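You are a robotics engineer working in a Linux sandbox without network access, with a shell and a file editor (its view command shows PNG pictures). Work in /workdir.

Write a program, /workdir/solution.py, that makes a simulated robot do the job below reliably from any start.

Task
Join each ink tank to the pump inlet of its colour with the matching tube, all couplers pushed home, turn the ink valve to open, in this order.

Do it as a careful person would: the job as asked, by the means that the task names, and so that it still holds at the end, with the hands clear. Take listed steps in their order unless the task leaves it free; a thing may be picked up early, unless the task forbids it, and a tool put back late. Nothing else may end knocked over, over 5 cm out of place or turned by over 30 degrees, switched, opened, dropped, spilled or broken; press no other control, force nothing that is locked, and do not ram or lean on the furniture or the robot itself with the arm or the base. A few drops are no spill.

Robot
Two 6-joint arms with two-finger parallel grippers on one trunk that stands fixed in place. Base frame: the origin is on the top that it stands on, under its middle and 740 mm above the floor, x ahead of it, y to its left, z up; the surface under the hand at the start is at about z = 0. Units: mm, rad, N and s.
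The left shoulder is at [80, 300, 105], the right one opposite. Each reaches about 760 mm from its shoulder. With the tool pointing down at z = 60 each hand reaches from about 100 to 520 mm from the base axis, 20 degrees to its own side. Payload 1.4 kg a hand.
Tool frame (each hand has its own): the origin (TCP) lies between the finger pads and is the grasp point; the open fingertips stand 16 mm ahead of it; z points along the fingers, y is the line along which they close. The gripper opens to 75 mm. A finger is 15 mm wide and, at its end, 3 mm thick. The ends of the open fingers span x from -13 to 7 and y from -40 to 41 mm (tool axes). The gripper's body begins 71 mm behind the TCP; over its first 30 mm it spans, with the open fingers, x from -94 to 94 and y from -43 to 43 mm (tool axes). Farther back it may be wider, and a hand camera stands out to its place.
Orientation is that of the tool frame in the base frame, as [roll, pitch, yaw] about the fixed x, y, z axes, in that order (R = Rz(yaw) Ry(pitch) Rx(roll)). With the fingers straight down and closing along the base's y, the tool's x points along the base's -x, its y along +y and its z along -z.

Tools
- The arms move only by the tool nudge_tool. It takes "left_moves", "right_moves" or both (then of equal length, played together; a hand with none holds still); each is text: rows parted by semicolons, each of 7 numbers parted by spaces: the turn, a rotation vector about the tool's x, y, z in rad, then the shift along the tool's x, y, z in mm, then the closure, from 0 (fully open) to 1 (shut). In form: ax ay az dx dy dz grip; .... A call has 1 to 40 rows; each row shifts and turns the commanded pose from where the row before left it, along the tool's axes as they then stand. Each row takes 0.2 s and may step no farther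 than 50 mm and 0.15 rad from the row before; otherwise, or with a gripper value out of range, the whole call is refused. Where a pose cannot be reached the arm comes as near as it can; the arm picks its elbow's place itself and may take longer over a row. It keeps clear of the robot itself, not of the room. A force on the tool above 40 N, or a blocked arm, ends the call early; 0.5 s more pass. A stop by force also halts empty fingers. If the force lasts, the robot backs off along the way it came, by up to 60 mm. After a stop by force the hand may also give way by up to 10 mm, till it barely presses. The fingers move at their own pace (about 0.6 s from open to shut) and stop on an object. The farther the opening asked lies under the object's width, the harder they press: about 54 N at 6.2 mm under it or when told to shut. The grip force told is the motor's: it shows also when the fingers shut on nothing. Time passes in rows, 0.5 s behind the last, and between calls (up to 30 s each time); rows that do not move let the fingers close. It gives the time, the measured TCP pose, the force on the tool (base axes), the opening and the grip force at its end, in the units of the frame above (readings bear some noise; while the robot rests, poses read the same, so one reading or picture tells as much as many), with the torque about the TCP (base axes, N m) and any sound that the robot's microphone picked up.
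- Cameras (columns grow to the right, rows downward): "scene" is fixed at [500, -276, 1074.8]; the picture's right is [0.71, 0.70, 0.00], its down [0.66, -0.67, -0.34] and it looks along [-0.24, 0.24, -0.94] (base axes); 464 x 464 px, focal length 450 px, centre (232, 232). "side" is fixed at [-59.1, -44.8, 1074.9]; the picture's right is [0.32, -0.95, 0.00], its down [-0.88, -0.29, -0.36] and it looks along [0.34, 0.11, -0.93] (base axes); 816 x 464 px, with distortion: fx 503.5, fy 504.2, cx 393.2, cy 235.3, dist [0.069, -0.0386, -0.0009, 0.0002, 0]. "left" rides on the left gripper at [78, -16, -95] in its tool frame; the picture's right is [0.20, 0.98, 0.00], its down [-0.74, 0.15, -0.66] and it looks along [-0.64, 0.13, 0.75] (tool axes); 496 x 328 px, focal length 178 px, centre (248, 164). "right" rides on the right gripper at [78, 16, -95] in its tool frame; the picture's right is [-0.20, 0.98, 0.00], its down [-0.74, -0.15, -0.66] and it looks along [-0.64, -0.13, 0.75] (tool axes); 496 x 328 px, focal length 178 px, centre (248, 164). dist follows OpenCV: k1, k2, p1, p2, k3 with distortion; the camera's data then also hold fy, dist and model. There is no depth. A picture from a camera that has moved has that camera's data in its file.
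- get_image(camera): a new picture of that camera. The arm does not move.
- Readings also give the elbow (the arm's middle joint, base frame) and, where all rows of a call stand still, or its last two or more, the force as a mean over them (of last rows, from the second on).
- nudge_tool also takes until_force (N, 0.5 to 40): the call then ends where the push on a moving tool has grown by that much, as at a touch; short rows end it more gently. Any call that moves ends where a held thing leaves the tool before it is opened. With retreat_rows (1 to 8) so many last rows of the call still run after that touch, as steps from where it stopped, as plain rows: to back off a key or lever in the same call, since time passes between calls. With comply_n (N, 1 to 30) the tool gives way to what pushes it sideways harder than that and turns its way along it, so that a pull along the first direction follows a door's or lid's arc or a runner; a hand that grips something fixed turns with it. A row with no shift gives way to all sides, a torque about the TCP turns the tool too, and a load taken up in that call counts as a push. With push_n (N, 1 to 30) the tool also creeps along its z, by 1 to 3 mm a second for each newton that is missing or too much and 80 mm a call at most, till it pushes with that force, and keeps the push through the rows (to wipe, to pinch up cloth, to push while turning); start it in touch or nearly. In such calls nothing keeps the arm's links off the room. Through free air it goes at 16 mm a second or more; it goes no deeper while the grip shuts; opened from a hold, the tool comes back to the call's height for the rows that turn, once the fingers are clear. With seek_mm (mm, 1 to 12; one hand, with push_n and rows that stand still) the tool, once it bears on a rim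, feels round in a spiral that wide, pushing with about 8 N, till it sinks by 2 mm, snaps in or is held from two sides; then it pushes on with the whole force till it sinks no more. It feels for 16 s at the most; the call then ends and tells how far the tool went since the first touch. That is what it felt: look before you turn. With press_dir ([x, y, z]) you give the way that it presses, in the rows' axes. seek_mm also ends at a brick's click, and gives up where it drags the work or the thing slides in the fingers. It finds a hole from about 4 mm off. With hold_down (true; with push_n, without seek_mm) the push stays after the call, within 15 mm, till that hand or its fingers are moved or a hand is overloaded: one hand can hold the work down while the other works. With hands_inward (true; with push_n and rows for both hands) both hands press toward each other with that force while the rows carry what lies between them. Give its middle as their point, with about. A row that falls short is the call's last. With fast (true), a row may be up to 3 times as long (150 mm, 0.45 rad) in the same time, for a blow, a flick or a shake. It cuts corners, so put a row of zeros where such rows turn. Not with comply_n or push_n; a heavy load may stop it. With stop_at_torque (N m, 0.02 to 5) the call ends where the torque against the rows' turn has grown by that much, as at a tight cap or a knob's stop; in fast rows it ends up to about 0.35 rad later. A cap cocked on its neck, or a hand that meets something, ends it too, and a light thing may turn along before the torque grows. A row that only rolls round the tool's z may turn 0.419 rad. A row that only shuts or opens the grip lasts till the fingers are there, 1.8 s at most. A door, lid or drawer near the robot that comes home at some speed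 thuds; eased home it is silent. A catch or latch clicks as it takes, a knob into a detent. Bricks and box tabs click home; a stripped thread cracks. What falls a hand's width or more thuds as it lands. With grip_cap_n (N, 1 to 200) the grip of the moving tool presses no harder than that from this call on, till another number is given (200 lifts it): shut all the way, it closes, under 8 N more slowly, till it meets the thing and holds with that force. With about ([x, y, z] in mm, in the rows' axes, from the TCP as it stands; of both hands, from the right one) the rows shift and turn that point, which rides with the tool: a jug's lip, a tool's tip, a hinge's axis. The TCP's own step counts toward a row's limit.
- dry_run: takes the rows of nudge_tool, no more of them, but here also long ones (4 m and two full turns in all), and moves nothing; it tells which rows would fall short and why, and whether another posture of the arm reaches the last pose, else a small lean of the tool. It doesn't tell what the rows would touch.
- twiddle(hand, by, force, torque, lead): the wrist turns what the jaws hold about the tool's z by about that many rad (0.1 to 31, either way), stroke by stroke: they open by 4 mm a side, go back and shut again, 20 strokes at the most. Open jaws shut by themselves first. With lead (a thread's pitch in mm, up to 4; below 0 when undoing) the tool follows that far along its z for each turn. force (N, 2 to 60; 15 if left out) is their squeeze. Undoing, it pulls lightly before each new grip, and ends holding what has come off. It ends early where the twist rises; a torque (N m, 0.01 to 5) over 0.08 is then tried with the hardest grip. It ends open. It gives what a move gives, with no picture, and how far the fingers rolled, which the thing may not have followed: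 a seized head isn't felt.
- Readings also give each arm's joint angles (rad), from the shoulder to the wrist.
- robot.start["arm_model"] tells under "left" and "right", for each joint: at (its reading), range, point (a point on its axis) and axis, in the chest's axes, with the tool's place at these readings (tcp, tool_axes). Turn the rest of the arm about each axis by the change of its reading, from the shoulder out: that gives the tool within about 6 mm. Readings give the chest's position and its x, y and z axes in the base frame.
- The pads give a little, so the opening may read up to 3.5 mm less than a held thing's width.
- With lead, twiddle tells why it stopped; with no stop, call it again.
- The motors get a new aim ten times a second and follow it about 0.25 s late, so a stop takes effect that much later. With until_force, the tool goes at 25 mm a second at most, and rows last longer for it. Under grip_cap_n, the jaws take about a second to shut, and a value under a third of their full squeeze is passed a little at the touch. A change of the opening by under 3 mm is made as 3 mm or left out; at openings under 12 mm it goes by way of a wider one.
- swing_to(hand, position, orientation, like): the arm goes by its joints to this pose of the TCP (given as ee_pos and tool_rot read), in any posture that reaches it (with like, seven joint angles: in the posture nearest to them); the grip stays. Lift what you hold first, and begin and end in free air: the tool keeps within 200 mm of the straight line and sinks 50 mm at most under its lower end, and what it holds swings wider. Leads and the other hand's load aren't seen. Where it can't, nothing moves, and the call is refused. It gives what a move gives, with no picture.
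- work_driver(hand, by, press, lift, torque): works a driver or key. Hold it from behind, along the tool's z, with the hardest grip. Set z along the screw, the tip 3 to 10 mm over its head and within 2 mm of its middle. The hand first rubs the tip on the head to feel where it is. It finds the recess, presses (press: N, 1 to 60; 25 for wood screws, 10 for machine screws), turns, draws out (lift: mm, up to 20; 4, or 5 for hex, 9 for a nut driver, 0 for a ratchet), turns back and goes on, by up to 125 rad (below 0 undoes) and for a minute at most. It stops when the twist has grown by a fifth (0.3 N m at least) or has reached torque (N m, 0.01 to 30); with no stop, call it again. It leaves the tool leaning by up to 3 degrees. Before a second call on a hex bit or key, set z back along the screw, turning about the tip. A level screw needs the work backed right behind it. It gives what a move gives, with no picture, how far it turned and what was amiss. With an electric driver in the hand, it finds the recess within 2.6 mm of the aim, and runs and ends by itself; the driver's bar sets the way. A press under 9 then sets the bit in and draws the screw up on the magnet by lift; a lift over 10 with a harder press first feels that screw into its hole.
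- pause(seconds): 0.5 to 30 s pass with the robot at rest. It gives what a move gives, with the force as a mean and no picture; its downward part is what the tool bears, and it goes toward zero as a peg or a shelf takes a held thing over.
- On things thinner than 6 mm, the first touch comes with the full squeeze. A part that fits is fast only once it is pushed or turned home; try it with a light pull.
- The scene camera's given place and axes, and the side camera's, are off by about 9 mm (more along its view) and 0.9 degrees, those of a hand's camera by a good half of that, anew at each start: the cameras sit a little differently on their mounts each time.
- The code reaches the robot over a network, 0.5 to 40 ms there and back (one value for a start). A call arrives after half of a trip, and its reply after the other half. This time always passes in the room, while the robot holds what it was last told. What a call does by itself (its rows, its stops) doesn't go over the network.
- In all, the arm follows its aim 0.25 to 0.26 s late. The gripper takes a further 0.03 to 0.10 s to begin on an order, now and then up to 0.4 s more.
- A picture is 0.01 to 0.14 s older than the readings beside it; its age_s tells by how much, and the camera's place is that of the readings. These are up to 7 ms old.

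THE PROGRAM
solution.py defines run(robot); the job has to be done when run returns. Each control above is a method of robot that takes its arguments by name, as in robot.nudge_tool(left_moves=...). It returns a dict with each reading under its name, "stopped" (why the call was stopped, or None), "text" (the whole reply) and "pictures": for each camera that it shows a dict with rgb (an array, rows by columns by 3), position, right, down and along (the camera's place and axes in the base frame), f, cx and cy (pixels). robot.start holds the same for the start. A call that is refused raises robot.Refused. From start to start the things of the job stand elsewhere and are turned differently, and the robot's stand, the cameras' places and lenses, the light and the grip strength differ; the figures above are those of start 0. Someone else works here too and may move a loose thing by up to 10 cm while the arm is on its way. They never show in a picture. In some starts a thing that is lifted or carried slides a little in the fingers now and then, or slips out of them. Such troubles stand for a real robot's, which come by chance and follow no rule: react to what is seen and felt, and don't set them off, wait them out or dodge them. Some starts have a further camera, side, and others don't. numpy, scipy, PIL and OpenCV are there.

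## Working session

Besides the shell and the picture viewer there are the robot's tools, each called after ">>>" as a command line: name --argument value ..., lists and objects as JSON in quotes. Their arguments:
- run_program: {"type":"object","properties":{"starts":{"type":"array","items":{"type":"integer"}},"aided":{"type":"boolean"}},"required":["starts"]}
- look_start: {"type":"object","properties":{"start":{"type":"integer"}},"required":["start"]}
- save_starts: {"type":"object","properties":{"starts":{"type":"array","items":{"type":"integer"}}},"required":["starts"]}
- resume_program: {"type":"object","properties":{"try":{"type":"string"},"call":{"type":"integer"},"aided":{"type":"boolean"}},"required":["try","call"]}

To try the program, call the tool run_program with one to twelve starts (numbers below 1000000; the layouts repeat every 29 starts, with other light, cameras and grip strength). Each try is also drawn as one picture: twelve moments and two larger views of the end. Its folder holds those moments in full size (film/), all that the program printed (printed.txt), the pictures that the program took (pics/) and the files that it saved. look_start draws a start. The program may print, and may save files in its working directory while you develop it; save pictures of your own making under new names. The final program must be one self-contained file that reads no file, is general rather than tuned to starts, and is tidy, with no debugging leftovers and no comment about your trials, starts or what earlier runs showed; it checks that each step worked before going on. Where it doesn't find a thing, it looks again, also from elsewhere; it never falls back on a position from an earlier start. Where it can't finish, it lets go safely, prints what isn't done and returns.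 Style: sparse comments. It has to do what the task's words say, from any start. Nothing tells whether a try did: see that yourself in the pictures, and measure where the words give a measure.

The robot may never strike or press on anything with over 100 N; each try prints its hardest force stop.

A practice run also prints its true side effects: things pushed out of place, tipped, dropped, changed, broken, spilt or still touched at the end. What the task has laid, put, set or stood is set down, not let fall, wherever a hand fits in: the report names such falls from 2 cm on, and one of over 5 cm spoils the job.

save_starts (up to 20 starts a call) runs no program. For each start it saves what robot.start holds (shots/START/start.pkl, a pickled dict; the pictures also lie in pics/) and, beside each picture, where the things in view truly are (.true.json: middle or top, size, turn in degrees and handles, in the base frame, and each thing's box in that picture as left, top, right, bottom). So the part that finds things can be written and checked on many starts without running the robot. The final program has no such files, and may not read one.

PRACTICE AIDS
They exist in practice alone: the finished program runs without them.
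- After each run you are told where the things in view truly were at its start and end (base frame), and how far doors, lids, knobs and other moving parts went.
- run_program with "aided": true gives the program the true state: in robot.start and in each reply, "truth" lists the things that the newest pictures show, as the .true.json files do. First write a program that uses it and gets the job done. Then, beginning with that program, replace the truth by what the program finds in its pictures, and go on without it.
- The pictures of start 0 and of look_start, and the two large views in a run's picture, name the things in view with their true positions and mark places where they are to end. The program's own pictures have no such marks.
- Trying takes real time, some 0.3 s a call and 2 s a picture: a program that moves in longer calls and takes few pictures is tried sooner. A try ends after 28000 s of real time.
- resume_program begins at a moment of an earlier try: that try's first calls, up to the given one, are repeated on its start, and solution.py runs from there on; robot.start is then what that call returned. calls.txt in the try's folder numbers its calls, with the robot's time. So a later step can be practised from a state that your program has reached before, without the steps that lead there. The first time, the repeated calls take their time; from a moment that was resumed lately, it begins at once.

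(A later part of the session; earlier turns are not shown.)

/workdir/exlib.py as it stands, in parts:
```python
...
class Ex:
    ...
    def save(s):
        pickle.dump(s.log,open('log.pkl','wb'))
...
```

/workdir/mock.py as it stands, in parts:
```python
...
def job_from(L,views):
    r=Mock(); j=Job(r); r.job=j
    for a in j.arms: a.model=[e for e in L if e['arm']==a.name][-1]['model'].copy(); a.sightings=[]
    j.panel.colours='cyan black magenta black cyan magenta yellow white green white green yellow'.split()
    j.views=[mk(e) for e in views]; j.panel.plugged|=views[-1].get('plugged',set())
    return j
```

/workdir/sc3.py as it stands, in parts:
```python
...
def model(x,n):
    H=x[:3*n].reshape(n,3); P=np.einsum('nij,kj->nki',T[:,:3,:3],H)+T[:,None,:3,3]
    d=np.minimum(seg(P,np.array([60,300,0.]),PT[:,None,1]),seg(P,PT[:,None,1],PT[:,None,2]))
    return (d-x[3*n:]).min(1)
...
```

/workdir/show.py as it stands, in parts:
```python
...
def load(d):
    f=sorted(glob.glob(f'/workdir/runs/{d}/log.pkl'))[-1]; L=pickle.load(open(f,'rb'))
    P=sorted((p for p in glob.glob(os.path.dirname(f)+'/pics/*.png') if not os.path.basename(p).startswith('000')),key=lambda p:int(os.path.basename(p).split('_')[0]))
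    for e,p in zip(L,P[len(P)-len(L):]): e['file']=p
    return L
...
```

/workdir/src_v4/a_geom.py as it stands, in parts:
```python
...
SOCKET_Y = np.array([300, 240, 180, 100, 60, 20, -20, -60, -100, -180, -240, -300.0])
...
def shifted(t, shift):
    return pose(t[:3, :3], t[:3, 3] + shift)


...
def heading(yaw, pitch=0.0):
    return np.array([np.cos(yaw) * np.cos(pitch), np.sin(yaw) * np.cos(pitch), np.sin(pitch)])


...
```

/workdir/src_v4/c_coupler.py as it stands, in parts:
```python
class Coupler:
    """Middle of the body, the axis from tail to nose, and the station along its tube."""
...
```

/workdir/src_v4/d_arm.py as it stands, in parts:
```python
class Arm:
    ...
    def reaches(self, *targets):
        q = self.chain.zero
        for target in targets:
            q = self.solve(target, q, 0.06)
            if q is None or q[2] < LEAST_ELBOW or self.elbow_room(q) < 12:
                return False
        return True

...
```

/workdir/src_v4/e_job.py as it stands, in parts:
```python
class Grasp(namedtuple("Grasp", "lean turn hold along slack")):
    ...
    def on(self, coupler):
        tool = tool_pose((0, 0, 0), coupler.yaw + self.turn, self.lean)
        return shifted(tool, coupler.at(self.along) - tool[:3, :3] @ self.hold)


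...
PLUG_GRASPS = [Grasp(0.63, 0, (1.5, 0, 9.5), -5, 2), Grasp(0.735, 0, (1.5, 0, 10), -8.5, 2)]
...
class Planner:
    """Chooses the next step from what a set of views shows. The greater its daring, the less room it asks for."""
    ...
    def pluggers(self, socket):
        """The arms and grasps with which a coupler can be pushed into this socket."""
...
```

View /workdir/runs/028_start6/film.png

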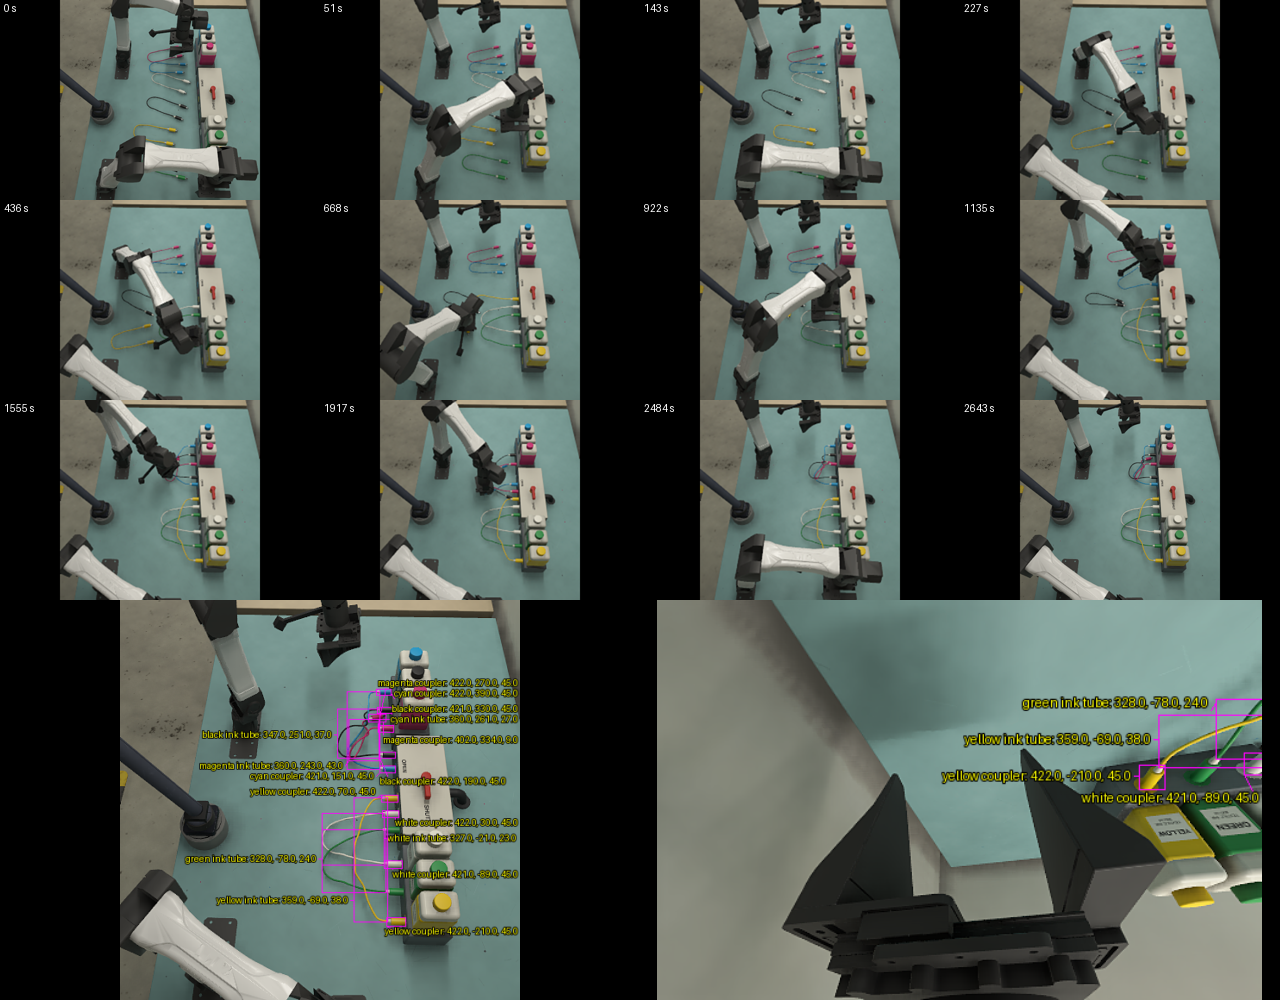

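View /workdir/v/a1.png

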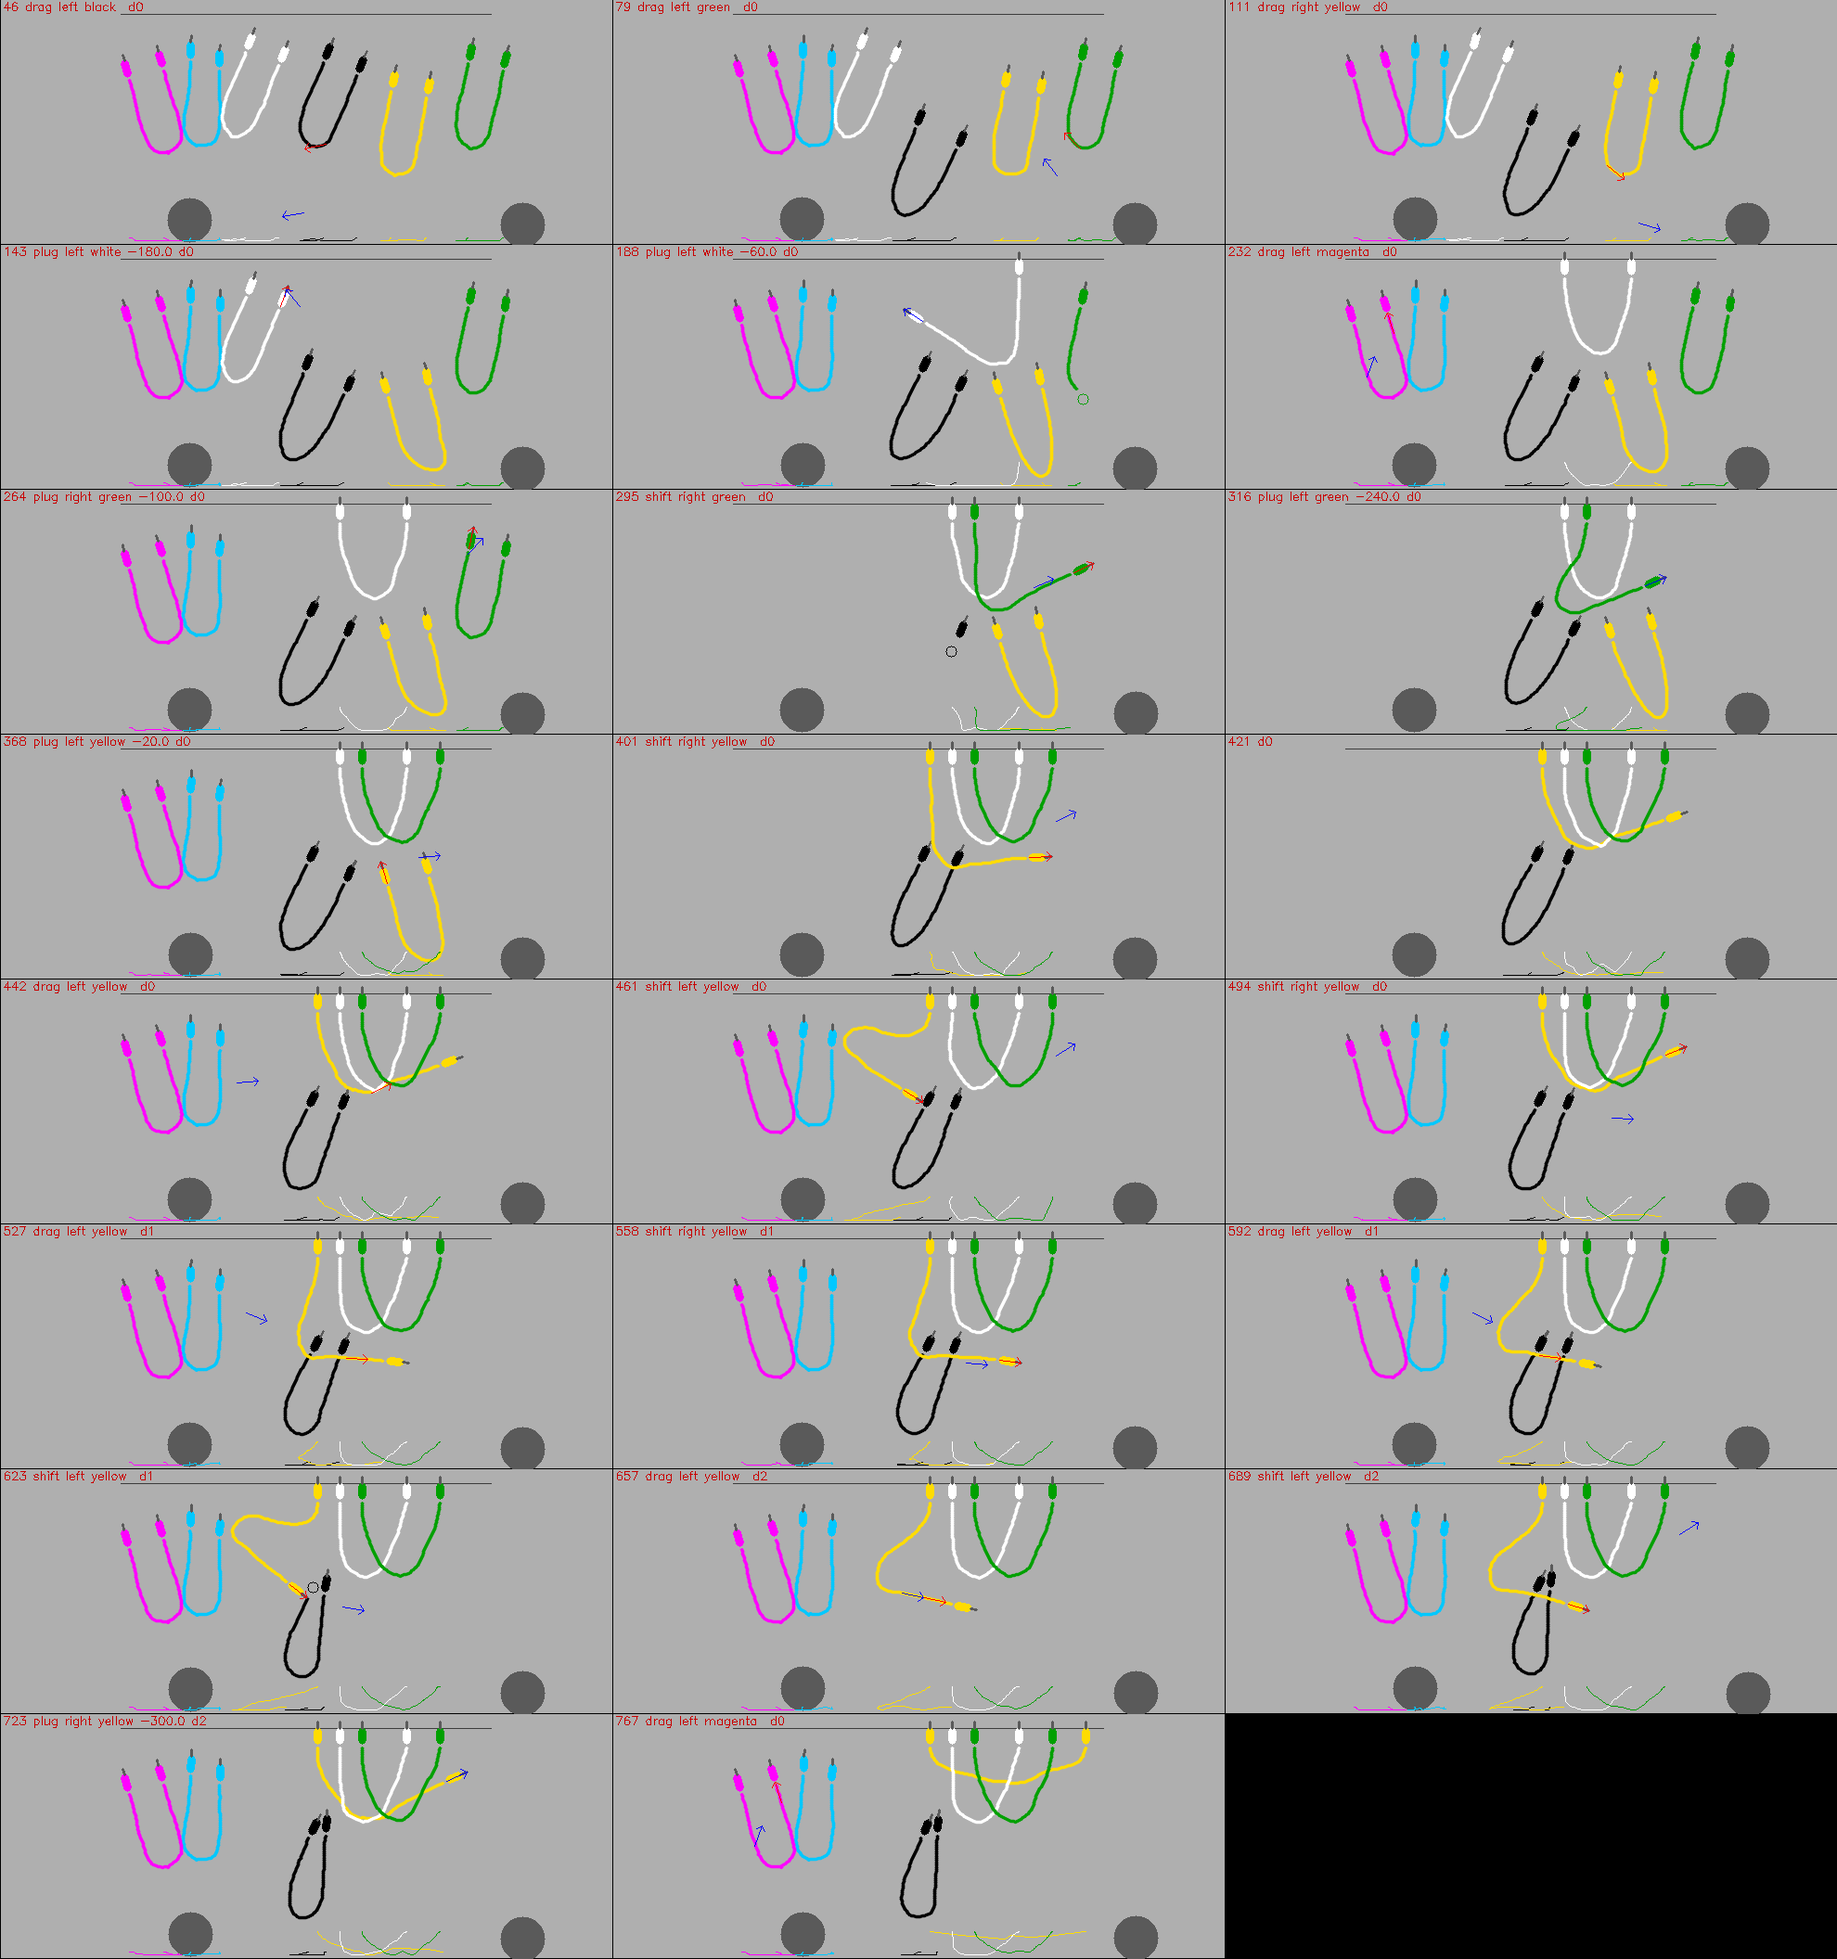

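View /workdir/v/a2.png

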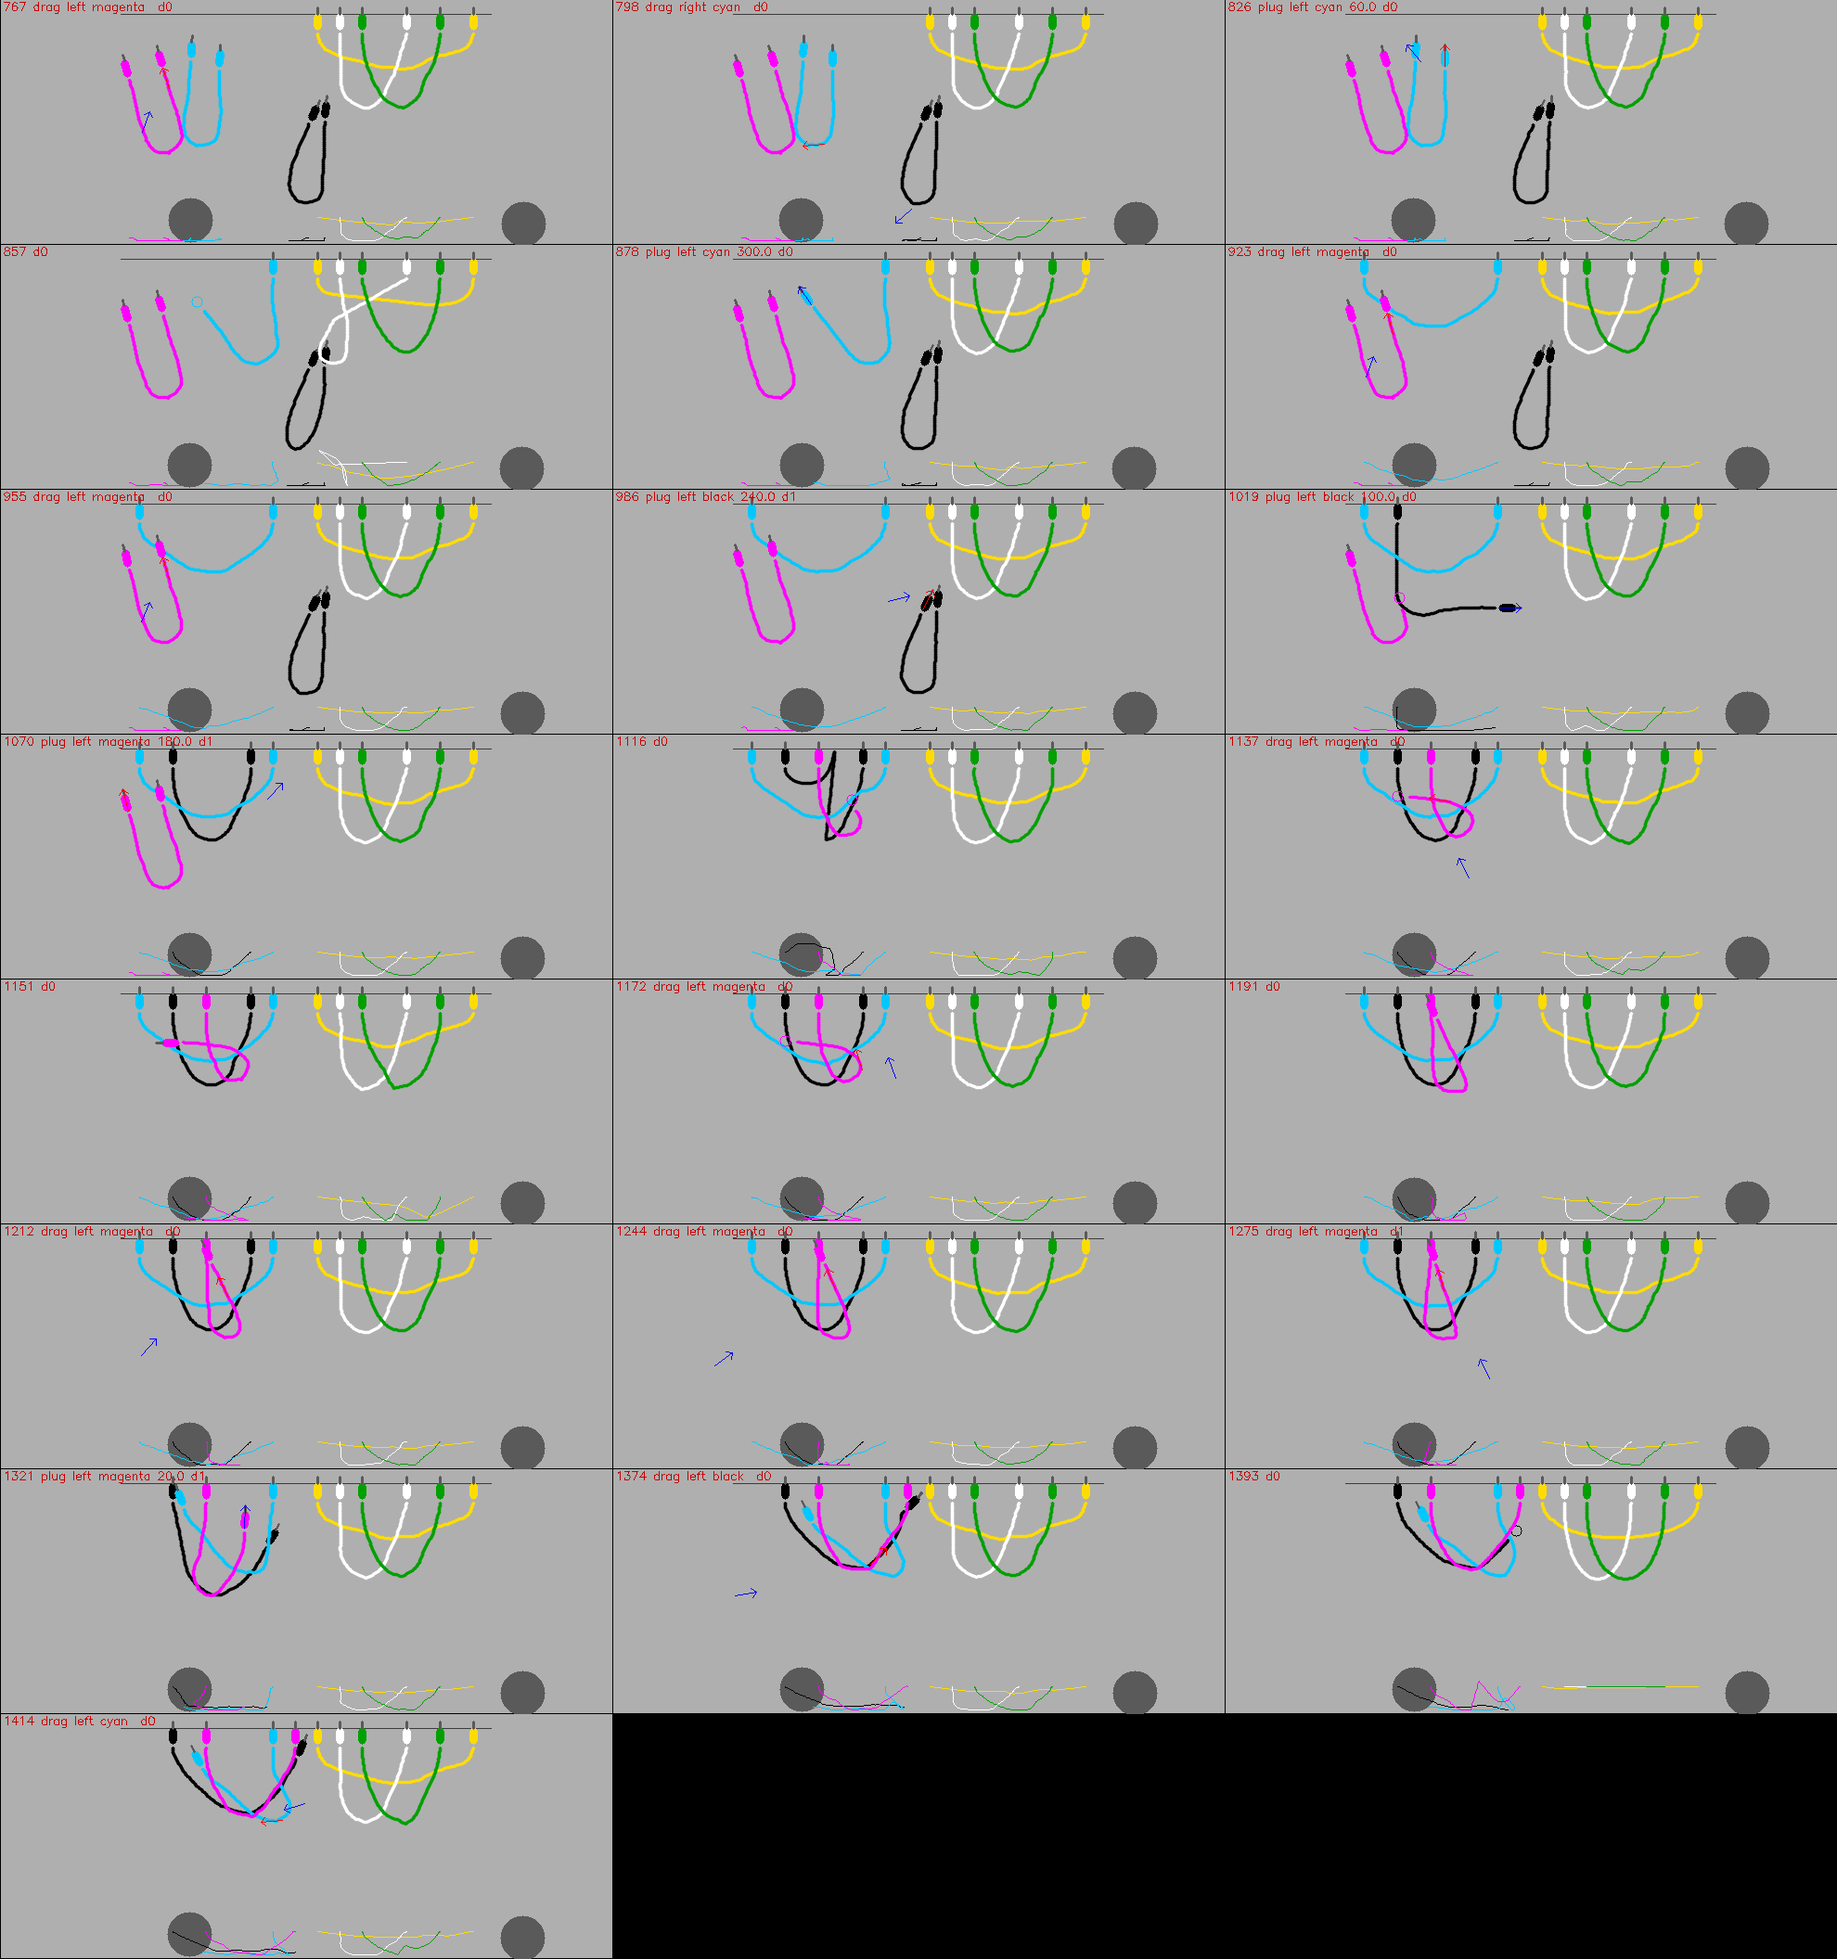

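```bash
cd /workdir; cat mock.py pl.py build.sh sub.py rep.sh; ls src; cat src/z*.py 2>/dev/null | head -80; ls shots | head -40 | tr '\n' ' '; nproc
```

```text
from show import *
import time
ST=pickle.load(open(sorted(glob.glob('shots/*/start.pkl'))[0],'rb'))
class Mock:
    start=ST
    def __init__(s): s.job=None; s.reply=dict(ST); s.reply.update(stopped=None,text='')
    def dry_run(s,**k): return dict(text='ok')
    def nudge_tool(s,**k):
        (key,rows),=k.items(); n=key.split('_')[0]; a=[a for a in s.job.arms if a.name==n][0]
        T=a.chain.forward(a.command); q=a.q
        for r in rows.split(';'):
            v=np.array(r.split(),float); T=T@pose(rot(v[:3]),v[3:6]); q=a.chain.inverse(T,q,-1)
        j=np.zeros(7); j[a.chain.used]=q
        s.reply.update({n+'_ee_pos':T[:3,3],n+'_tool_rot':Rotation.from_matrix(T[:3,:3]).as_euler('xyz'),n+'_joint angles':j,n+'_opening':max(13.4,75*(1-v[6])),n+'_wrist_force':[0,0,0]})
        return s.reply
    def get_image(s,camera): return ST
def job_from(L,views):
    r=Mock(); j=Job(r); r.job=j
    for a in j.arms: a.model=[e for e in L if e['arm']==a.name][-1]['model'].copy(); a.sightings=[]
    j.panel.colours='cyan black magenta black cyan magenta yellow white green white green yellow'.split()
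    j.views=[mk(e) for e in views]; j.panel.plugged|=views[-1].get('plugged',set())
    return j
from tr import *
import show
def go(run,a,b,verbose=False):
    L=load(run); V=[e for e in L if a<e['n']<=b and e['opening']>70]; j=job_from(L,V)
    t=time.process_time(); P=Planner(j.arms,j.panel,j.views,j.history,0); t1=time.process_time()
    if verbose: show.note=print
    st=next(P.steps(j.unjoined()),None)
    print(run,b,len(V),'scene %.1f plan %.1f'%(t1-t,time.process_time()-t1), st and (st.kind,st.arm.name,cs(st.part),st.socket,st.grasp[:2],cs(st.spot)))
    return plan(as_plan(P,st),f'{run} {b}')
if __name__=='__main__':
    mont([go(*a) for a in eval(sys.argv[1])],3,'v/a.png')
#!/bin/bash
# build.sh [final | experiment.py]
cd /workdir
if [ "$1" = final ]; then cat src/*.py | grep -v '#dbg$' > solution.py; else cat src/*.py dev.py $1 > solution.py; fi
python3 -m py_compile solution.py && wc -l solution.py
def sub(p,*pairs):
    p='/workdir/src/'+p; s=open(p).read()
    for a,b in pairs:
        assert s.count(a)==1,(p,a,s.count(a))
        s=s.replace(a,b)
    open(p,'w').write(s)
#!/bin/bash
# rep.sh NNN : short report of a batch
for d in /workdir/runs/$1_start*; do echo "== $(basename $d) $(tail -n1 $d/out.txt) steps: $(grep -c 'STEP plug' $d/out.txt)p $(grep -c 'STEP shift' $d/out.txt)s $(grep -c 'STEP tug' $d/out.txt)t touches $(grep -c ' touch ' $d/out.txt)"; grep "TROUBLE\|STOP\|FAILED\|Error" $d/out.txt | cut -c1-130; grep " seat " $d/out.txt | awk '{printf "%s%s ", $5, ($6>0?"*":"")}'; grep " lever " $d/out.txt | awk '{printf "L%.0f ", $3}'; echo; done
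a_geom.py
b_view.py
c_coupler.py
d_arm.py
e_job.py
0 1 10 11 12 13 14 15 16 17 18 19 2 20 21 22 23 24 25 26 27 28 3 4 5 6 7 8 9 2
```

```bash
cd /workdir; for s in 0 1 12; do echo == $s; grep -E "panel|STEP|TROUBLE|LOST|refused" runs/028_start$s/out.txt | sed -E 's/ pit [-0-9.]+ q [0-9.]+//g' | cut -c1-150; done
```

```text
== 0
[25]   panel [ 3.5 -5.8] [ 2.4 -9.7] 6 6
[47] STEP plug right yellow [-107.  -233.     7.5] yaw -23 to -300.0 [0.7 0. ] yellow [ -81.8 -174.4    7.5] yaw 42 t 53.2
[77] STEP plug right yellow [ -77.5 -177.1    7.6] yaw 34 to -20.0 [0.6 0. ] yellow [ -77.5 -177.1    7.6] yaw 34 t 90.9
[121] STEP drag left magenta [-236.7  313.9    3. ] yaw 82 to False [0.1 0. ] magenta [-260.   513.9    3. ] yaw 33 t 144.6
[152] STEP drag right black [-274.6   -3.6    3. ] yaw -74 to False [0.7 3.1] black [-380.   -43.6    3. ] yaw -57 t 191.5
[162] TROUBLE the right arm was stopped: stopped in row 11 (right hand): the force on the tool passed its limit at 40 N (the readings are from after t
[185] STEP plug right green [ -44.2 -330.6    7.5] yaw 10 to -100.0 [0.7 0. ] green [ -75.  -300.     7.5] yaw -41 t 226.4
[216] STEP plug right green [-123.5 -283.9    7.6] yaw -64 to -240.0 [0.7 0. ] green [-123.5 -283.9    7.6] yaw -64 t 279.7
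[262] STEP plug right white [-54.3  39.5   7.5] yaw -1 to -180.0 [0.7 0. ] white [-75.   20.    7.5] yaw 41 t 327.2
[293] STEP plug right white [-87.   58.4   7.5] yaw 59 to -60.0 [0.6 0. ] white [-87.   58.4   7.5] yaw 59 t 382.9
[344] STEP plug left cyan [-168.8  117.6    7.5] yaw 37 to 300.0 [0.7 0. ] cyan [-144.   100.     7.5] yaw -61 t 444.7
[377] STEP plug left cyan [-173.9  110.3    7.5] yaw -81 to 60.0 [0.6 0. ] cyan [-173.9  110.3    7.5] yaw -81 t 485.5
[422] STEP plug left magenta [-196.2  358.9    8. ] yaw -57 to 20.0 [0.6 0. ] magenta [-136.6  220.     7.5] yaw 59 t 530.3
[453] STEP shift left magenta [-155.9  203.2    7.8] yaw 75 to False [0.5 0. ] magenta [-145.   260.     7.5] yaw 72 t 583.9
[473] STEP shift left magenta [-140.7  249.7    7.5] yaw 84 to False [0.5 0. ] magenta [-145.   200.     7.5] yaw 62 t 609.1
[515] STEP drag left magenta [-179.3   99.1    3. ] yaw 73 to False [0.1 3.1] magenta [-200.    39.1    3. ] yaw 73 t 653.6
[523] TROUBLE the left hand does not hold the tube
[546] STEP shift left magenta [-145.5  200.4    7.9] yaw 73 to False [0.5 0. ] magenta [-145.   260.     7.5] yaw 72 t 697.1
[580] STEP drag left magenta [-166.2  130.9    3. ] yaw 66 to False [0.1 3.1] magenta [-200.    30.9    3. ] yaw 61 t 745.0
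[613] STEP shift left magenta [-148.   140.3    8.4] yaw 68 to False [0.1 0. ] magenta [-85.  200.    7.5] yaw 43 t 792.8
[647] STEP drag left magenta [-134.1  145.6    3. ] yaw 49 to False [0.1 0. ] magenta [-220.    45.6    3. ] yaw 51 t 842.3
[655] TROUBLE the left hand does not hold the tube
[678] STEP drag left magenta [-134.  146.    3.] yaw 49 to False [0.1 0. ] magenta [-220.   46.    3.] yaw 51 t 883.5
[686] TROUBLE the left hand does not hold the tube
[709] STEP plug left magenta [-84.1 200.3   7.7] yaw 48 to 180.0 [0.7 0. ] magenta [-84.1 200.3   7.7] yaw 48 t 925.3
[772] STEP drag right black [-287.1  -69.2    3. ] yaw 172 to False [0.1 3.1] black [-300.  -109.2    3. ] yaw -159 t 1018.0
[780] TROUBLE the right hand does not hold the tube
[803] STEP drag right black [-363.4  -48.1    3. ] yaw 141 to False [0.7 0. ] black [-380.   -88.1    3. ] yaw 156 t 1040.1
[813] TROUBLE the right arm was stopped: stopped in row 6 (right hand): the force on the tool passed its limit at 40 N (the readings are from after th
[836] STEP drag right black [-364.3  -51.5    3. ] yaw 141 to False [0.7 0. ] black [-380.   -91.5    3. ] yaw 156 t 1088.4
[846] TROUBLE the right arm was stopped: stopped in row 6 (right hand): the force on the tool passed its limit at 40 N (the readings are from after th
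[868] STEP plug left black [-218.2  -57.8    7. ] yaw -13 to 240.0 [0.7 0. ] black [-195.    40.     7.5] yaw -84 t 1147.1
[899] STEP plug left black [-199.    47.2    7.6] yaw -93 to 100.0 [0.7 0. ] black [-199.    47.2    7.6] yaw -93 t 1184.7
== 1
[25]   panel [ -3.4 -58.1] [ -2.2 -57.8] 6 6
[47] STEP drag right black [-132.4  -22.     3. ] yaw 147 to False [0.1 0. ] black [-180.   -2.    3.] yaw 154 t 53.2
[78] STEP plug left cyan [-167.7  121.4    7.5] yaw -9 to 300.0 [0.7 0. ] cyan [-176.5  100.     7.5] yaw -75 t 98.1
[109] STEP plug left cyan [-176.7   66.7    7.6] yaw -69 to 60.0 [0.6 0. ] cyan [-176.7   66.7    7.6] yaw -69 t 137.3
[154] STEP drag left black [-202.   73.    3.] yaw 54 to False [0.5 3.1] black [-380.  153.    3.] yaw 63 t 182.8
[162] TROUBLE the left hand does not hold the tube
[184] STEP plug right yellow [-111.2 -152.1    7.8] yaw 31 to -20.0 [0.6 0. ] yellow [ -78.  -206.5    7.5] yaw -41 t 241.9
[214] STEP shift right yellow [ -67.5 -205.8    7.5] yaw -40 to False [0.5 0. ] yellow [ -85.  -140.     7.5] yaw -44 t 279.0
[234] STEP shift right yellow [ -80.3 -141.3    7.5] yaw -32 to False [0.5 0. ] yellow [ -85.  -220.     7.5] yaw -44 t 303.7
[277] STEP drag right yellow [-109.8 -184.7    3. ] yaw -53 to False [0.1 0. ] yellow [-140.  -144.7    3. ] yaw -52 t 344.4
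[285] TROUBLE the right hand does not hold the tube
[308] STEP shift right yellow [ -83.6 -217.4    7.8] yaw -52 to False [0.5 0. ] yellow [ -85.  -280.     7.5] yaw -57 t 389.3
[342] STEP drag right yellow [-156.5 -125.5    3. ] yaw -91 to False [0.1 3.1] yellow [-160.   -85.5    3. ] yaw -96 t 438.5
[374] STEP shift right yellow [ -85.1 -229.6    7.5] yaw -65 to False [0.5 0. ] yellow [-145.  -200.     7.5] yaw -62 t 485.4
[409] STEP plug right yellow [-140.9 -211.3    7.8] yaw -66 to -300.0 [0.7 0. ] yellow [-140.9 -211.3    7.8] yaw -66 t 536.4
[455] STEP drag right green [-142.3 -167.5    3. ] yaw 156 to False [0.1 3.1] green [-220.  -127.5    3. ] yaw 152 t 601.0
[463] TROUBLE the right hand does not hold the tube
[485] STEP drag left magenta [-234.9  167.     3. ] yaw 19 to False [0.1 0. ] magenta [-300.  147.    3.] yaw 20 t 654.2
[516] STEP plug right green [-154.  -307.1    8.1] yaw -51 to -240.0 [0.7 0. ] green [ -75.  -120.     7.5] yaw 39 t 692.6
[570] STEP drag right green [-104.3 -189.8    3. ] yaw 5 to False [0.1 0. ] green [-200.  -169.8    3. ] yaw -5 t 748.5
[588] STEP plug right green [-159.3 -126.8    7.6] yaw 56 to -100.0 [0.7 0. ] green [-159.3 -126.8    7.6] yaw 56 t 786.7
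[634] STEP drag right black [-207.9   58.5    3. ] yaw 88 to False [0.1 0. ] black [-360.   -61.5    3. ] yaw 133 t 830.8
[667] STEP plug right magenta [-227.8  171.5    7.5] yaw 17 to 20.0 [0.6 0. ] magenta [-195.   220.     7.5] yaw 84 t 884.1
[707] STEP plug right magenta [-207.4  213.     7.9] yaw 99 to 180.0 [0.7 0. ] magenta [-207.4  213.     7.9] yaw 99 t 940.5
[773] STEP plug left black [-217.9   24.5    7.2] yaw 11 to 240.0 [0.7 0. ] black [-195.    40.     7.5] yaw -84 t 1034.1
[804] STEP plug left black [-189.     1.8    7.3] yaw -91 to 100.0 [0.7 0. ] black [-189.     1.8    7.3] yaw -91 t 1071.0
[849] STEP shift right white [-233.6  -52.1    8.5] yaw -70 to False [-0.2  0. ] white [-125.   -29.6    7.5] yaw -23 t 1128.7
[891] STEP plug right white [-117.8  -26.8    7.3] yaw -29 to -180.0 [0.7 0. ] white [-109.    20.     7.5] yaw 51 t 1167.4
[944] STEP drag right white [-130.4   18.9    9.4] yaw 87 to False [0.1 0. ] white [-180.  -121.1    3. ] yaw 74 t 1233.5
[963] STEP plug right white [-152.6  -15.7    7.9] yaw 75 to -60.0 [0.6 0. ] white [-152.6  -15.7    7.9] yaw 75 t 1273.1
== 12
[25]   panel [10.5 -6.7] [ -3.4 -12.8] 6 6
[48] STEP drag left black [-234.   -89.6    3. ] yaw -133 to False [0.7 0. ] black [-360.    10.4    3. ] yaw -159 t 41.9
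[57] TROUBLE the left hand does not hold the tube
[80] STEP plug left cyan [-65.6 173.    7.5] yaw 18 to 60.0 [0.6 0. ] cyan [-85.7 233.4   7.5] yaw 44 t 88.0
[112] STEP plug left cyan [-92.8 224.6   7.5] yaw 48 to 300.0 [0.7 0. ] cyan [-92.8 224.6   7.5] yaw 48 t 142.1
[156] STEP plug left black [-86.8 -54.9   7.5] yaw 18 to 240.0 [0.7 0. ] black [-75.   40.    7.5] yaw -41 t 185.8
[188] STEP shift right black [-150.9   -0.9    7.6] yaw -74 to False [0.5 3.1] black [-185.   140.     7.5] yaw -82 t 204.3
[210] STEP plug left black [-184.7  136.7    7.5] yaw -83 to 100.0 [0.7 0. ] black [-184.7  136.7    7.5] yaw -83 t 277.6
[254] STEP plug right yellow [-138.2 -198.5    7.6] yaw 6 to -300.0 [0.7 0. ] yellow [-146.  -134.9    7.5] yaw 63 t 334.8
[298] STEP plug right yellow [-138.5 -141.     7.7] yaw 64 to -20.0 [0.6 0. ] yellow [-138.5 -141.     7.7] yaw 64 t 387.6
[343] STEP plug right white [-130.9   25.3    7.6] yaw -3 to -180.0 [0.7 0. ] white [-128.4   20.     7.5] yaw 57 t 432.1
[374] STEP plug right white [-148.    -1.4    7.6] yaw 70 to -60.0 [0.6 0. ] white [-148.    -1.4    7.6] yaw 70 t 484.9
[419] STEP plug right green [ -55.4 -328.     7.7] yaw 15 to -100.0 [0.7 0. ] green [ -75.  -300.     7.5] yaw -41 t 528.0
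[450] STEP shift right green [-122.3 -280.6    7.8] yaw -63 to False [0.5 0. ] green [ -85.  -340.     7.5] yaw -49 t 578.9
[470] STEP plug right green [ -85.3 -331.2    7.6] yaw -67 to -240.0 [0.7 0. ] green [ -85.3 -331.2    7.6] yaw -67 t 603.0
[514] STEP shift left magenta [-185.2  317.2    7.6] yaw -2 to False [-0.2  0. ] magenta [-205.   108.7    7.5] yaw -39 t 658.9
[535] STEP plug left magenta [-153.9  321.7    7.5] yaw 28 to 180.0 [0.7 0. ] magenta [-195.    60.     7.5] yaw -82 t 685.3
[573] STEP plug left magenta [-193.1   80.9    7.5] yaw -85 to 20.0 [0.6 0. ] magenta [-193.1   80.9    7.5] yaw -85 t 729.1
```

```bash
cd /workdir; cat > gm.py <<'EOF'
from mock import *
L=load('028_start0'); j=job_from(L,L[:1])
def setoff(o,x=0):
    for a in j.arms: a.model=np.zeros(15); a.model[6:8]=x,o
P=Planner(j.arms,j.panel,[],j.history,0)
if __name__=='__main__':
  for o in (-110,-60,-10,40,90):
    setoff(o); P=Planner(j.arms,j.panel,[],j.history,0)
    print(o,' '.join(f"{int(SOCKET_Y[s])}:"+''.join(a.name[0].upper()+str(PLUG_GRASPS.index(g)) for a,g in P.pluggers(s)) for s in range(12)))
  setoff(0); a=j.arms[0]
  for g in PLUG_GRASPS:
    print(g)
    for x in (-80,-120,-160,-200,-240):
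        row=[]
        for y in range(460,-260,-60):
            ok=[d for d in range(-170,171,5) if a.reaches(t:=g.on(Coupler(None,(x,y,7.5),heading(np.radians(d)))),shifted(t,Z*50))]
            row.append(f"{y:4d}:{min(ok):4d},{max(ok):3d}" if ok else f"{y:4d}:        ")
        print(x,'|'.join(row))
  print(a.chain.low,a.chain.high)
EOF
python3 gm.py
```

```text
-110 300:L1 240:L1R1 180:L1R1 100:R1L1 60:R0R1L0L1 20:R0R1L0L1 -20:R0R1L0L1 -60:R0R1 -100:R1 -180:R1 -240:R1 -300:R1
-60 300:L1 240:L1 180:L1R1 100:L1R1 60:L0L1R0R1 20:R0R1L0L1 -20:R0R1L0L1 -60:R0R1L0L1 -100:R1 -180:R1 -240:R1 -300:R1
-10 300:L1 240:L1 180:L1 100:L1R1 60:L0L1R0R1 20:L0L1R0R1 -20:R0R1L0L1 -60:R0R1L0L1 -100:R1L1 -180:R1 -240:R1 -300:R1
40 300:L1 240:L1 180:L1 100:L1R1 60:L0L1R0R1 20:L0L1R0R1 -20:L0L1R0R1 -60:R0R1L0L1 -100:R1L1 -180:R1L1 -240:R1 -300:R1
90 300:L1 240:L1 180:L1 100:L1 60:L0L1R1 20:L0L1R0R1 -20:L0L1R0R1 -60:L0L1R0R1 -100:R1L1 -180:R1L1 -240:R1L1 -300:R1
Grasp(lean=0.63, turn=0, hold=(1.5, 0, 9.5), along=-5, slack=2)
-80  460: -70,125| 400: -75,115| 340: -85,100| 280:-100, 90| 220:-110, 80| 160:-120, 70| 100:-130, 65|  40:-135, 55| -20:-135, 40| -80:-130, 30|-140:-120,  5|-200: -95,-25
-120  460: -65,125| 400: -70,115| 340: -85,100| 280: -95, 90| 220:-110, 75| 160:-125, 65| 100:-135, 60|  40:-145, 50| -20:-145, 40| -80:-140, 30|-140:-135, 15|-200:-110,-15
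-160  460: -55,130| 400: -65,115| 340: -80,100| 280: -95, 85| 220:-110, 70| 160:-125, 60| 100:-135, 50|  40:-145, 45| -20:-155, 40| -80:-150, 30|-140:-140, 15|-200:-125,-10
-200  460: -50,135| 400: -60,120| 340: -75,100| 280: -90, 80| 220:-110, 65| 160:-130, 50| 100:-140, 45|  40:-150, 40| -20:-160, 35| -80:-155, 25|-140:-150, 15|-200:-135, -5
-240  460: -40,140| 400: -50,120| 340:        | 280:        | 220:-115, 50| 160:-135, 40| 100:-150, 35|  40:-155, 20| -20:-165, 30| -80:-165, 25|-140:-155, 10|-200:-145, -5
Grasp(lean=0.735, turn=0, hold=(1.5, 0, 10), along=-8.5, slack=2)
-80  460: -65,120| 400: -70,110| 340: -80, 95| 280: -95, 85| 220:-105, 75| 160:-115, 65| 100:-125, 60|  40:-130, 50| -20:-135, 40| -80:-130, 25|-140:-125, 10|-200:-110,-10
-120  460: -55,120| 400: -65,110| 340: -75, 95| 280: -90, 80| 220:-105, 70| 160:-115, 60| 100:-130, 50|  40:-140, 45| -20:-140, 40| -80:-140, 25|-140:-135, 15|-200:-120, -5
-160  460: -50,125| 400: -60,110| 340: -70, 95| 280: -85, 75| 220:-105, 65| 160:-120, 55| 100:-130, 45|  40:-140, 40| -20:-150, 35| -80:-145, 25|-140:-140, 15|-200:-130, -5
-200  460: -40,125| 400: -50,110| 340: -65, 90| 280: -85, 70| 220:-105, 55| 160:-120, 45| 100:-135, 40|  40:-145, 35| -20:-155, 30| -80:-155, 25|-140:-150, 10|-200:-140, -5
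-240  460: -30,130| 400: -40,110| 340:        | 280:        | 220:  25, 40| 160:-125, 35| 100:-140, 30|  40:-150,-15| -20:-160, 25| -80:-160, 20|-140:-155, 10|-200:-145, -5
[-2.6 -1.5  0.  -1.5  0.  -2.1] [3.  2.1 3.1 1.5 3.1 2.1]
```

```bash
cd /workdir; python3 tr.py 028_start1 "(0,1000)"; sed -n '/^\[21[0-4]\]  option/p;/^\[23[0-4]\]  option/p;/^\[27[0-7]\]  option/p;/^\[30[0-8]\]  option/p' runs/028_start1/out.txt; python3 -c "
from PIL import Image
im=Image.open('/workdir/v/a.png'); print(im.size); im.crop((0,0,1980,264*5)).save('/workdir/v/a1.png')"
```

```text
[213]  option yellow [ -67.5 -205.8    7.5] yaw -40 pit -0.0 q 3.08 to -300.0 cost -1000 pin 0 []
[233]  option yellow [ -80.3 -141.3    7.5] yaw -32 pit 0.0 q 3.11 to -300.0 cost -990 pin 0 []
[275]  option yellow [ -84.9 -218.7    7.7] yaw -54 pit 0.1 q 3.57 to -300.0 cost -980 pin 0 []
[306]  option yellow [ -83.6 -217.4    7.8] yaw -52 pit 0.0 q 3.70 to -300.0 cost -970 pin 0 []
(1980, 2640)
```

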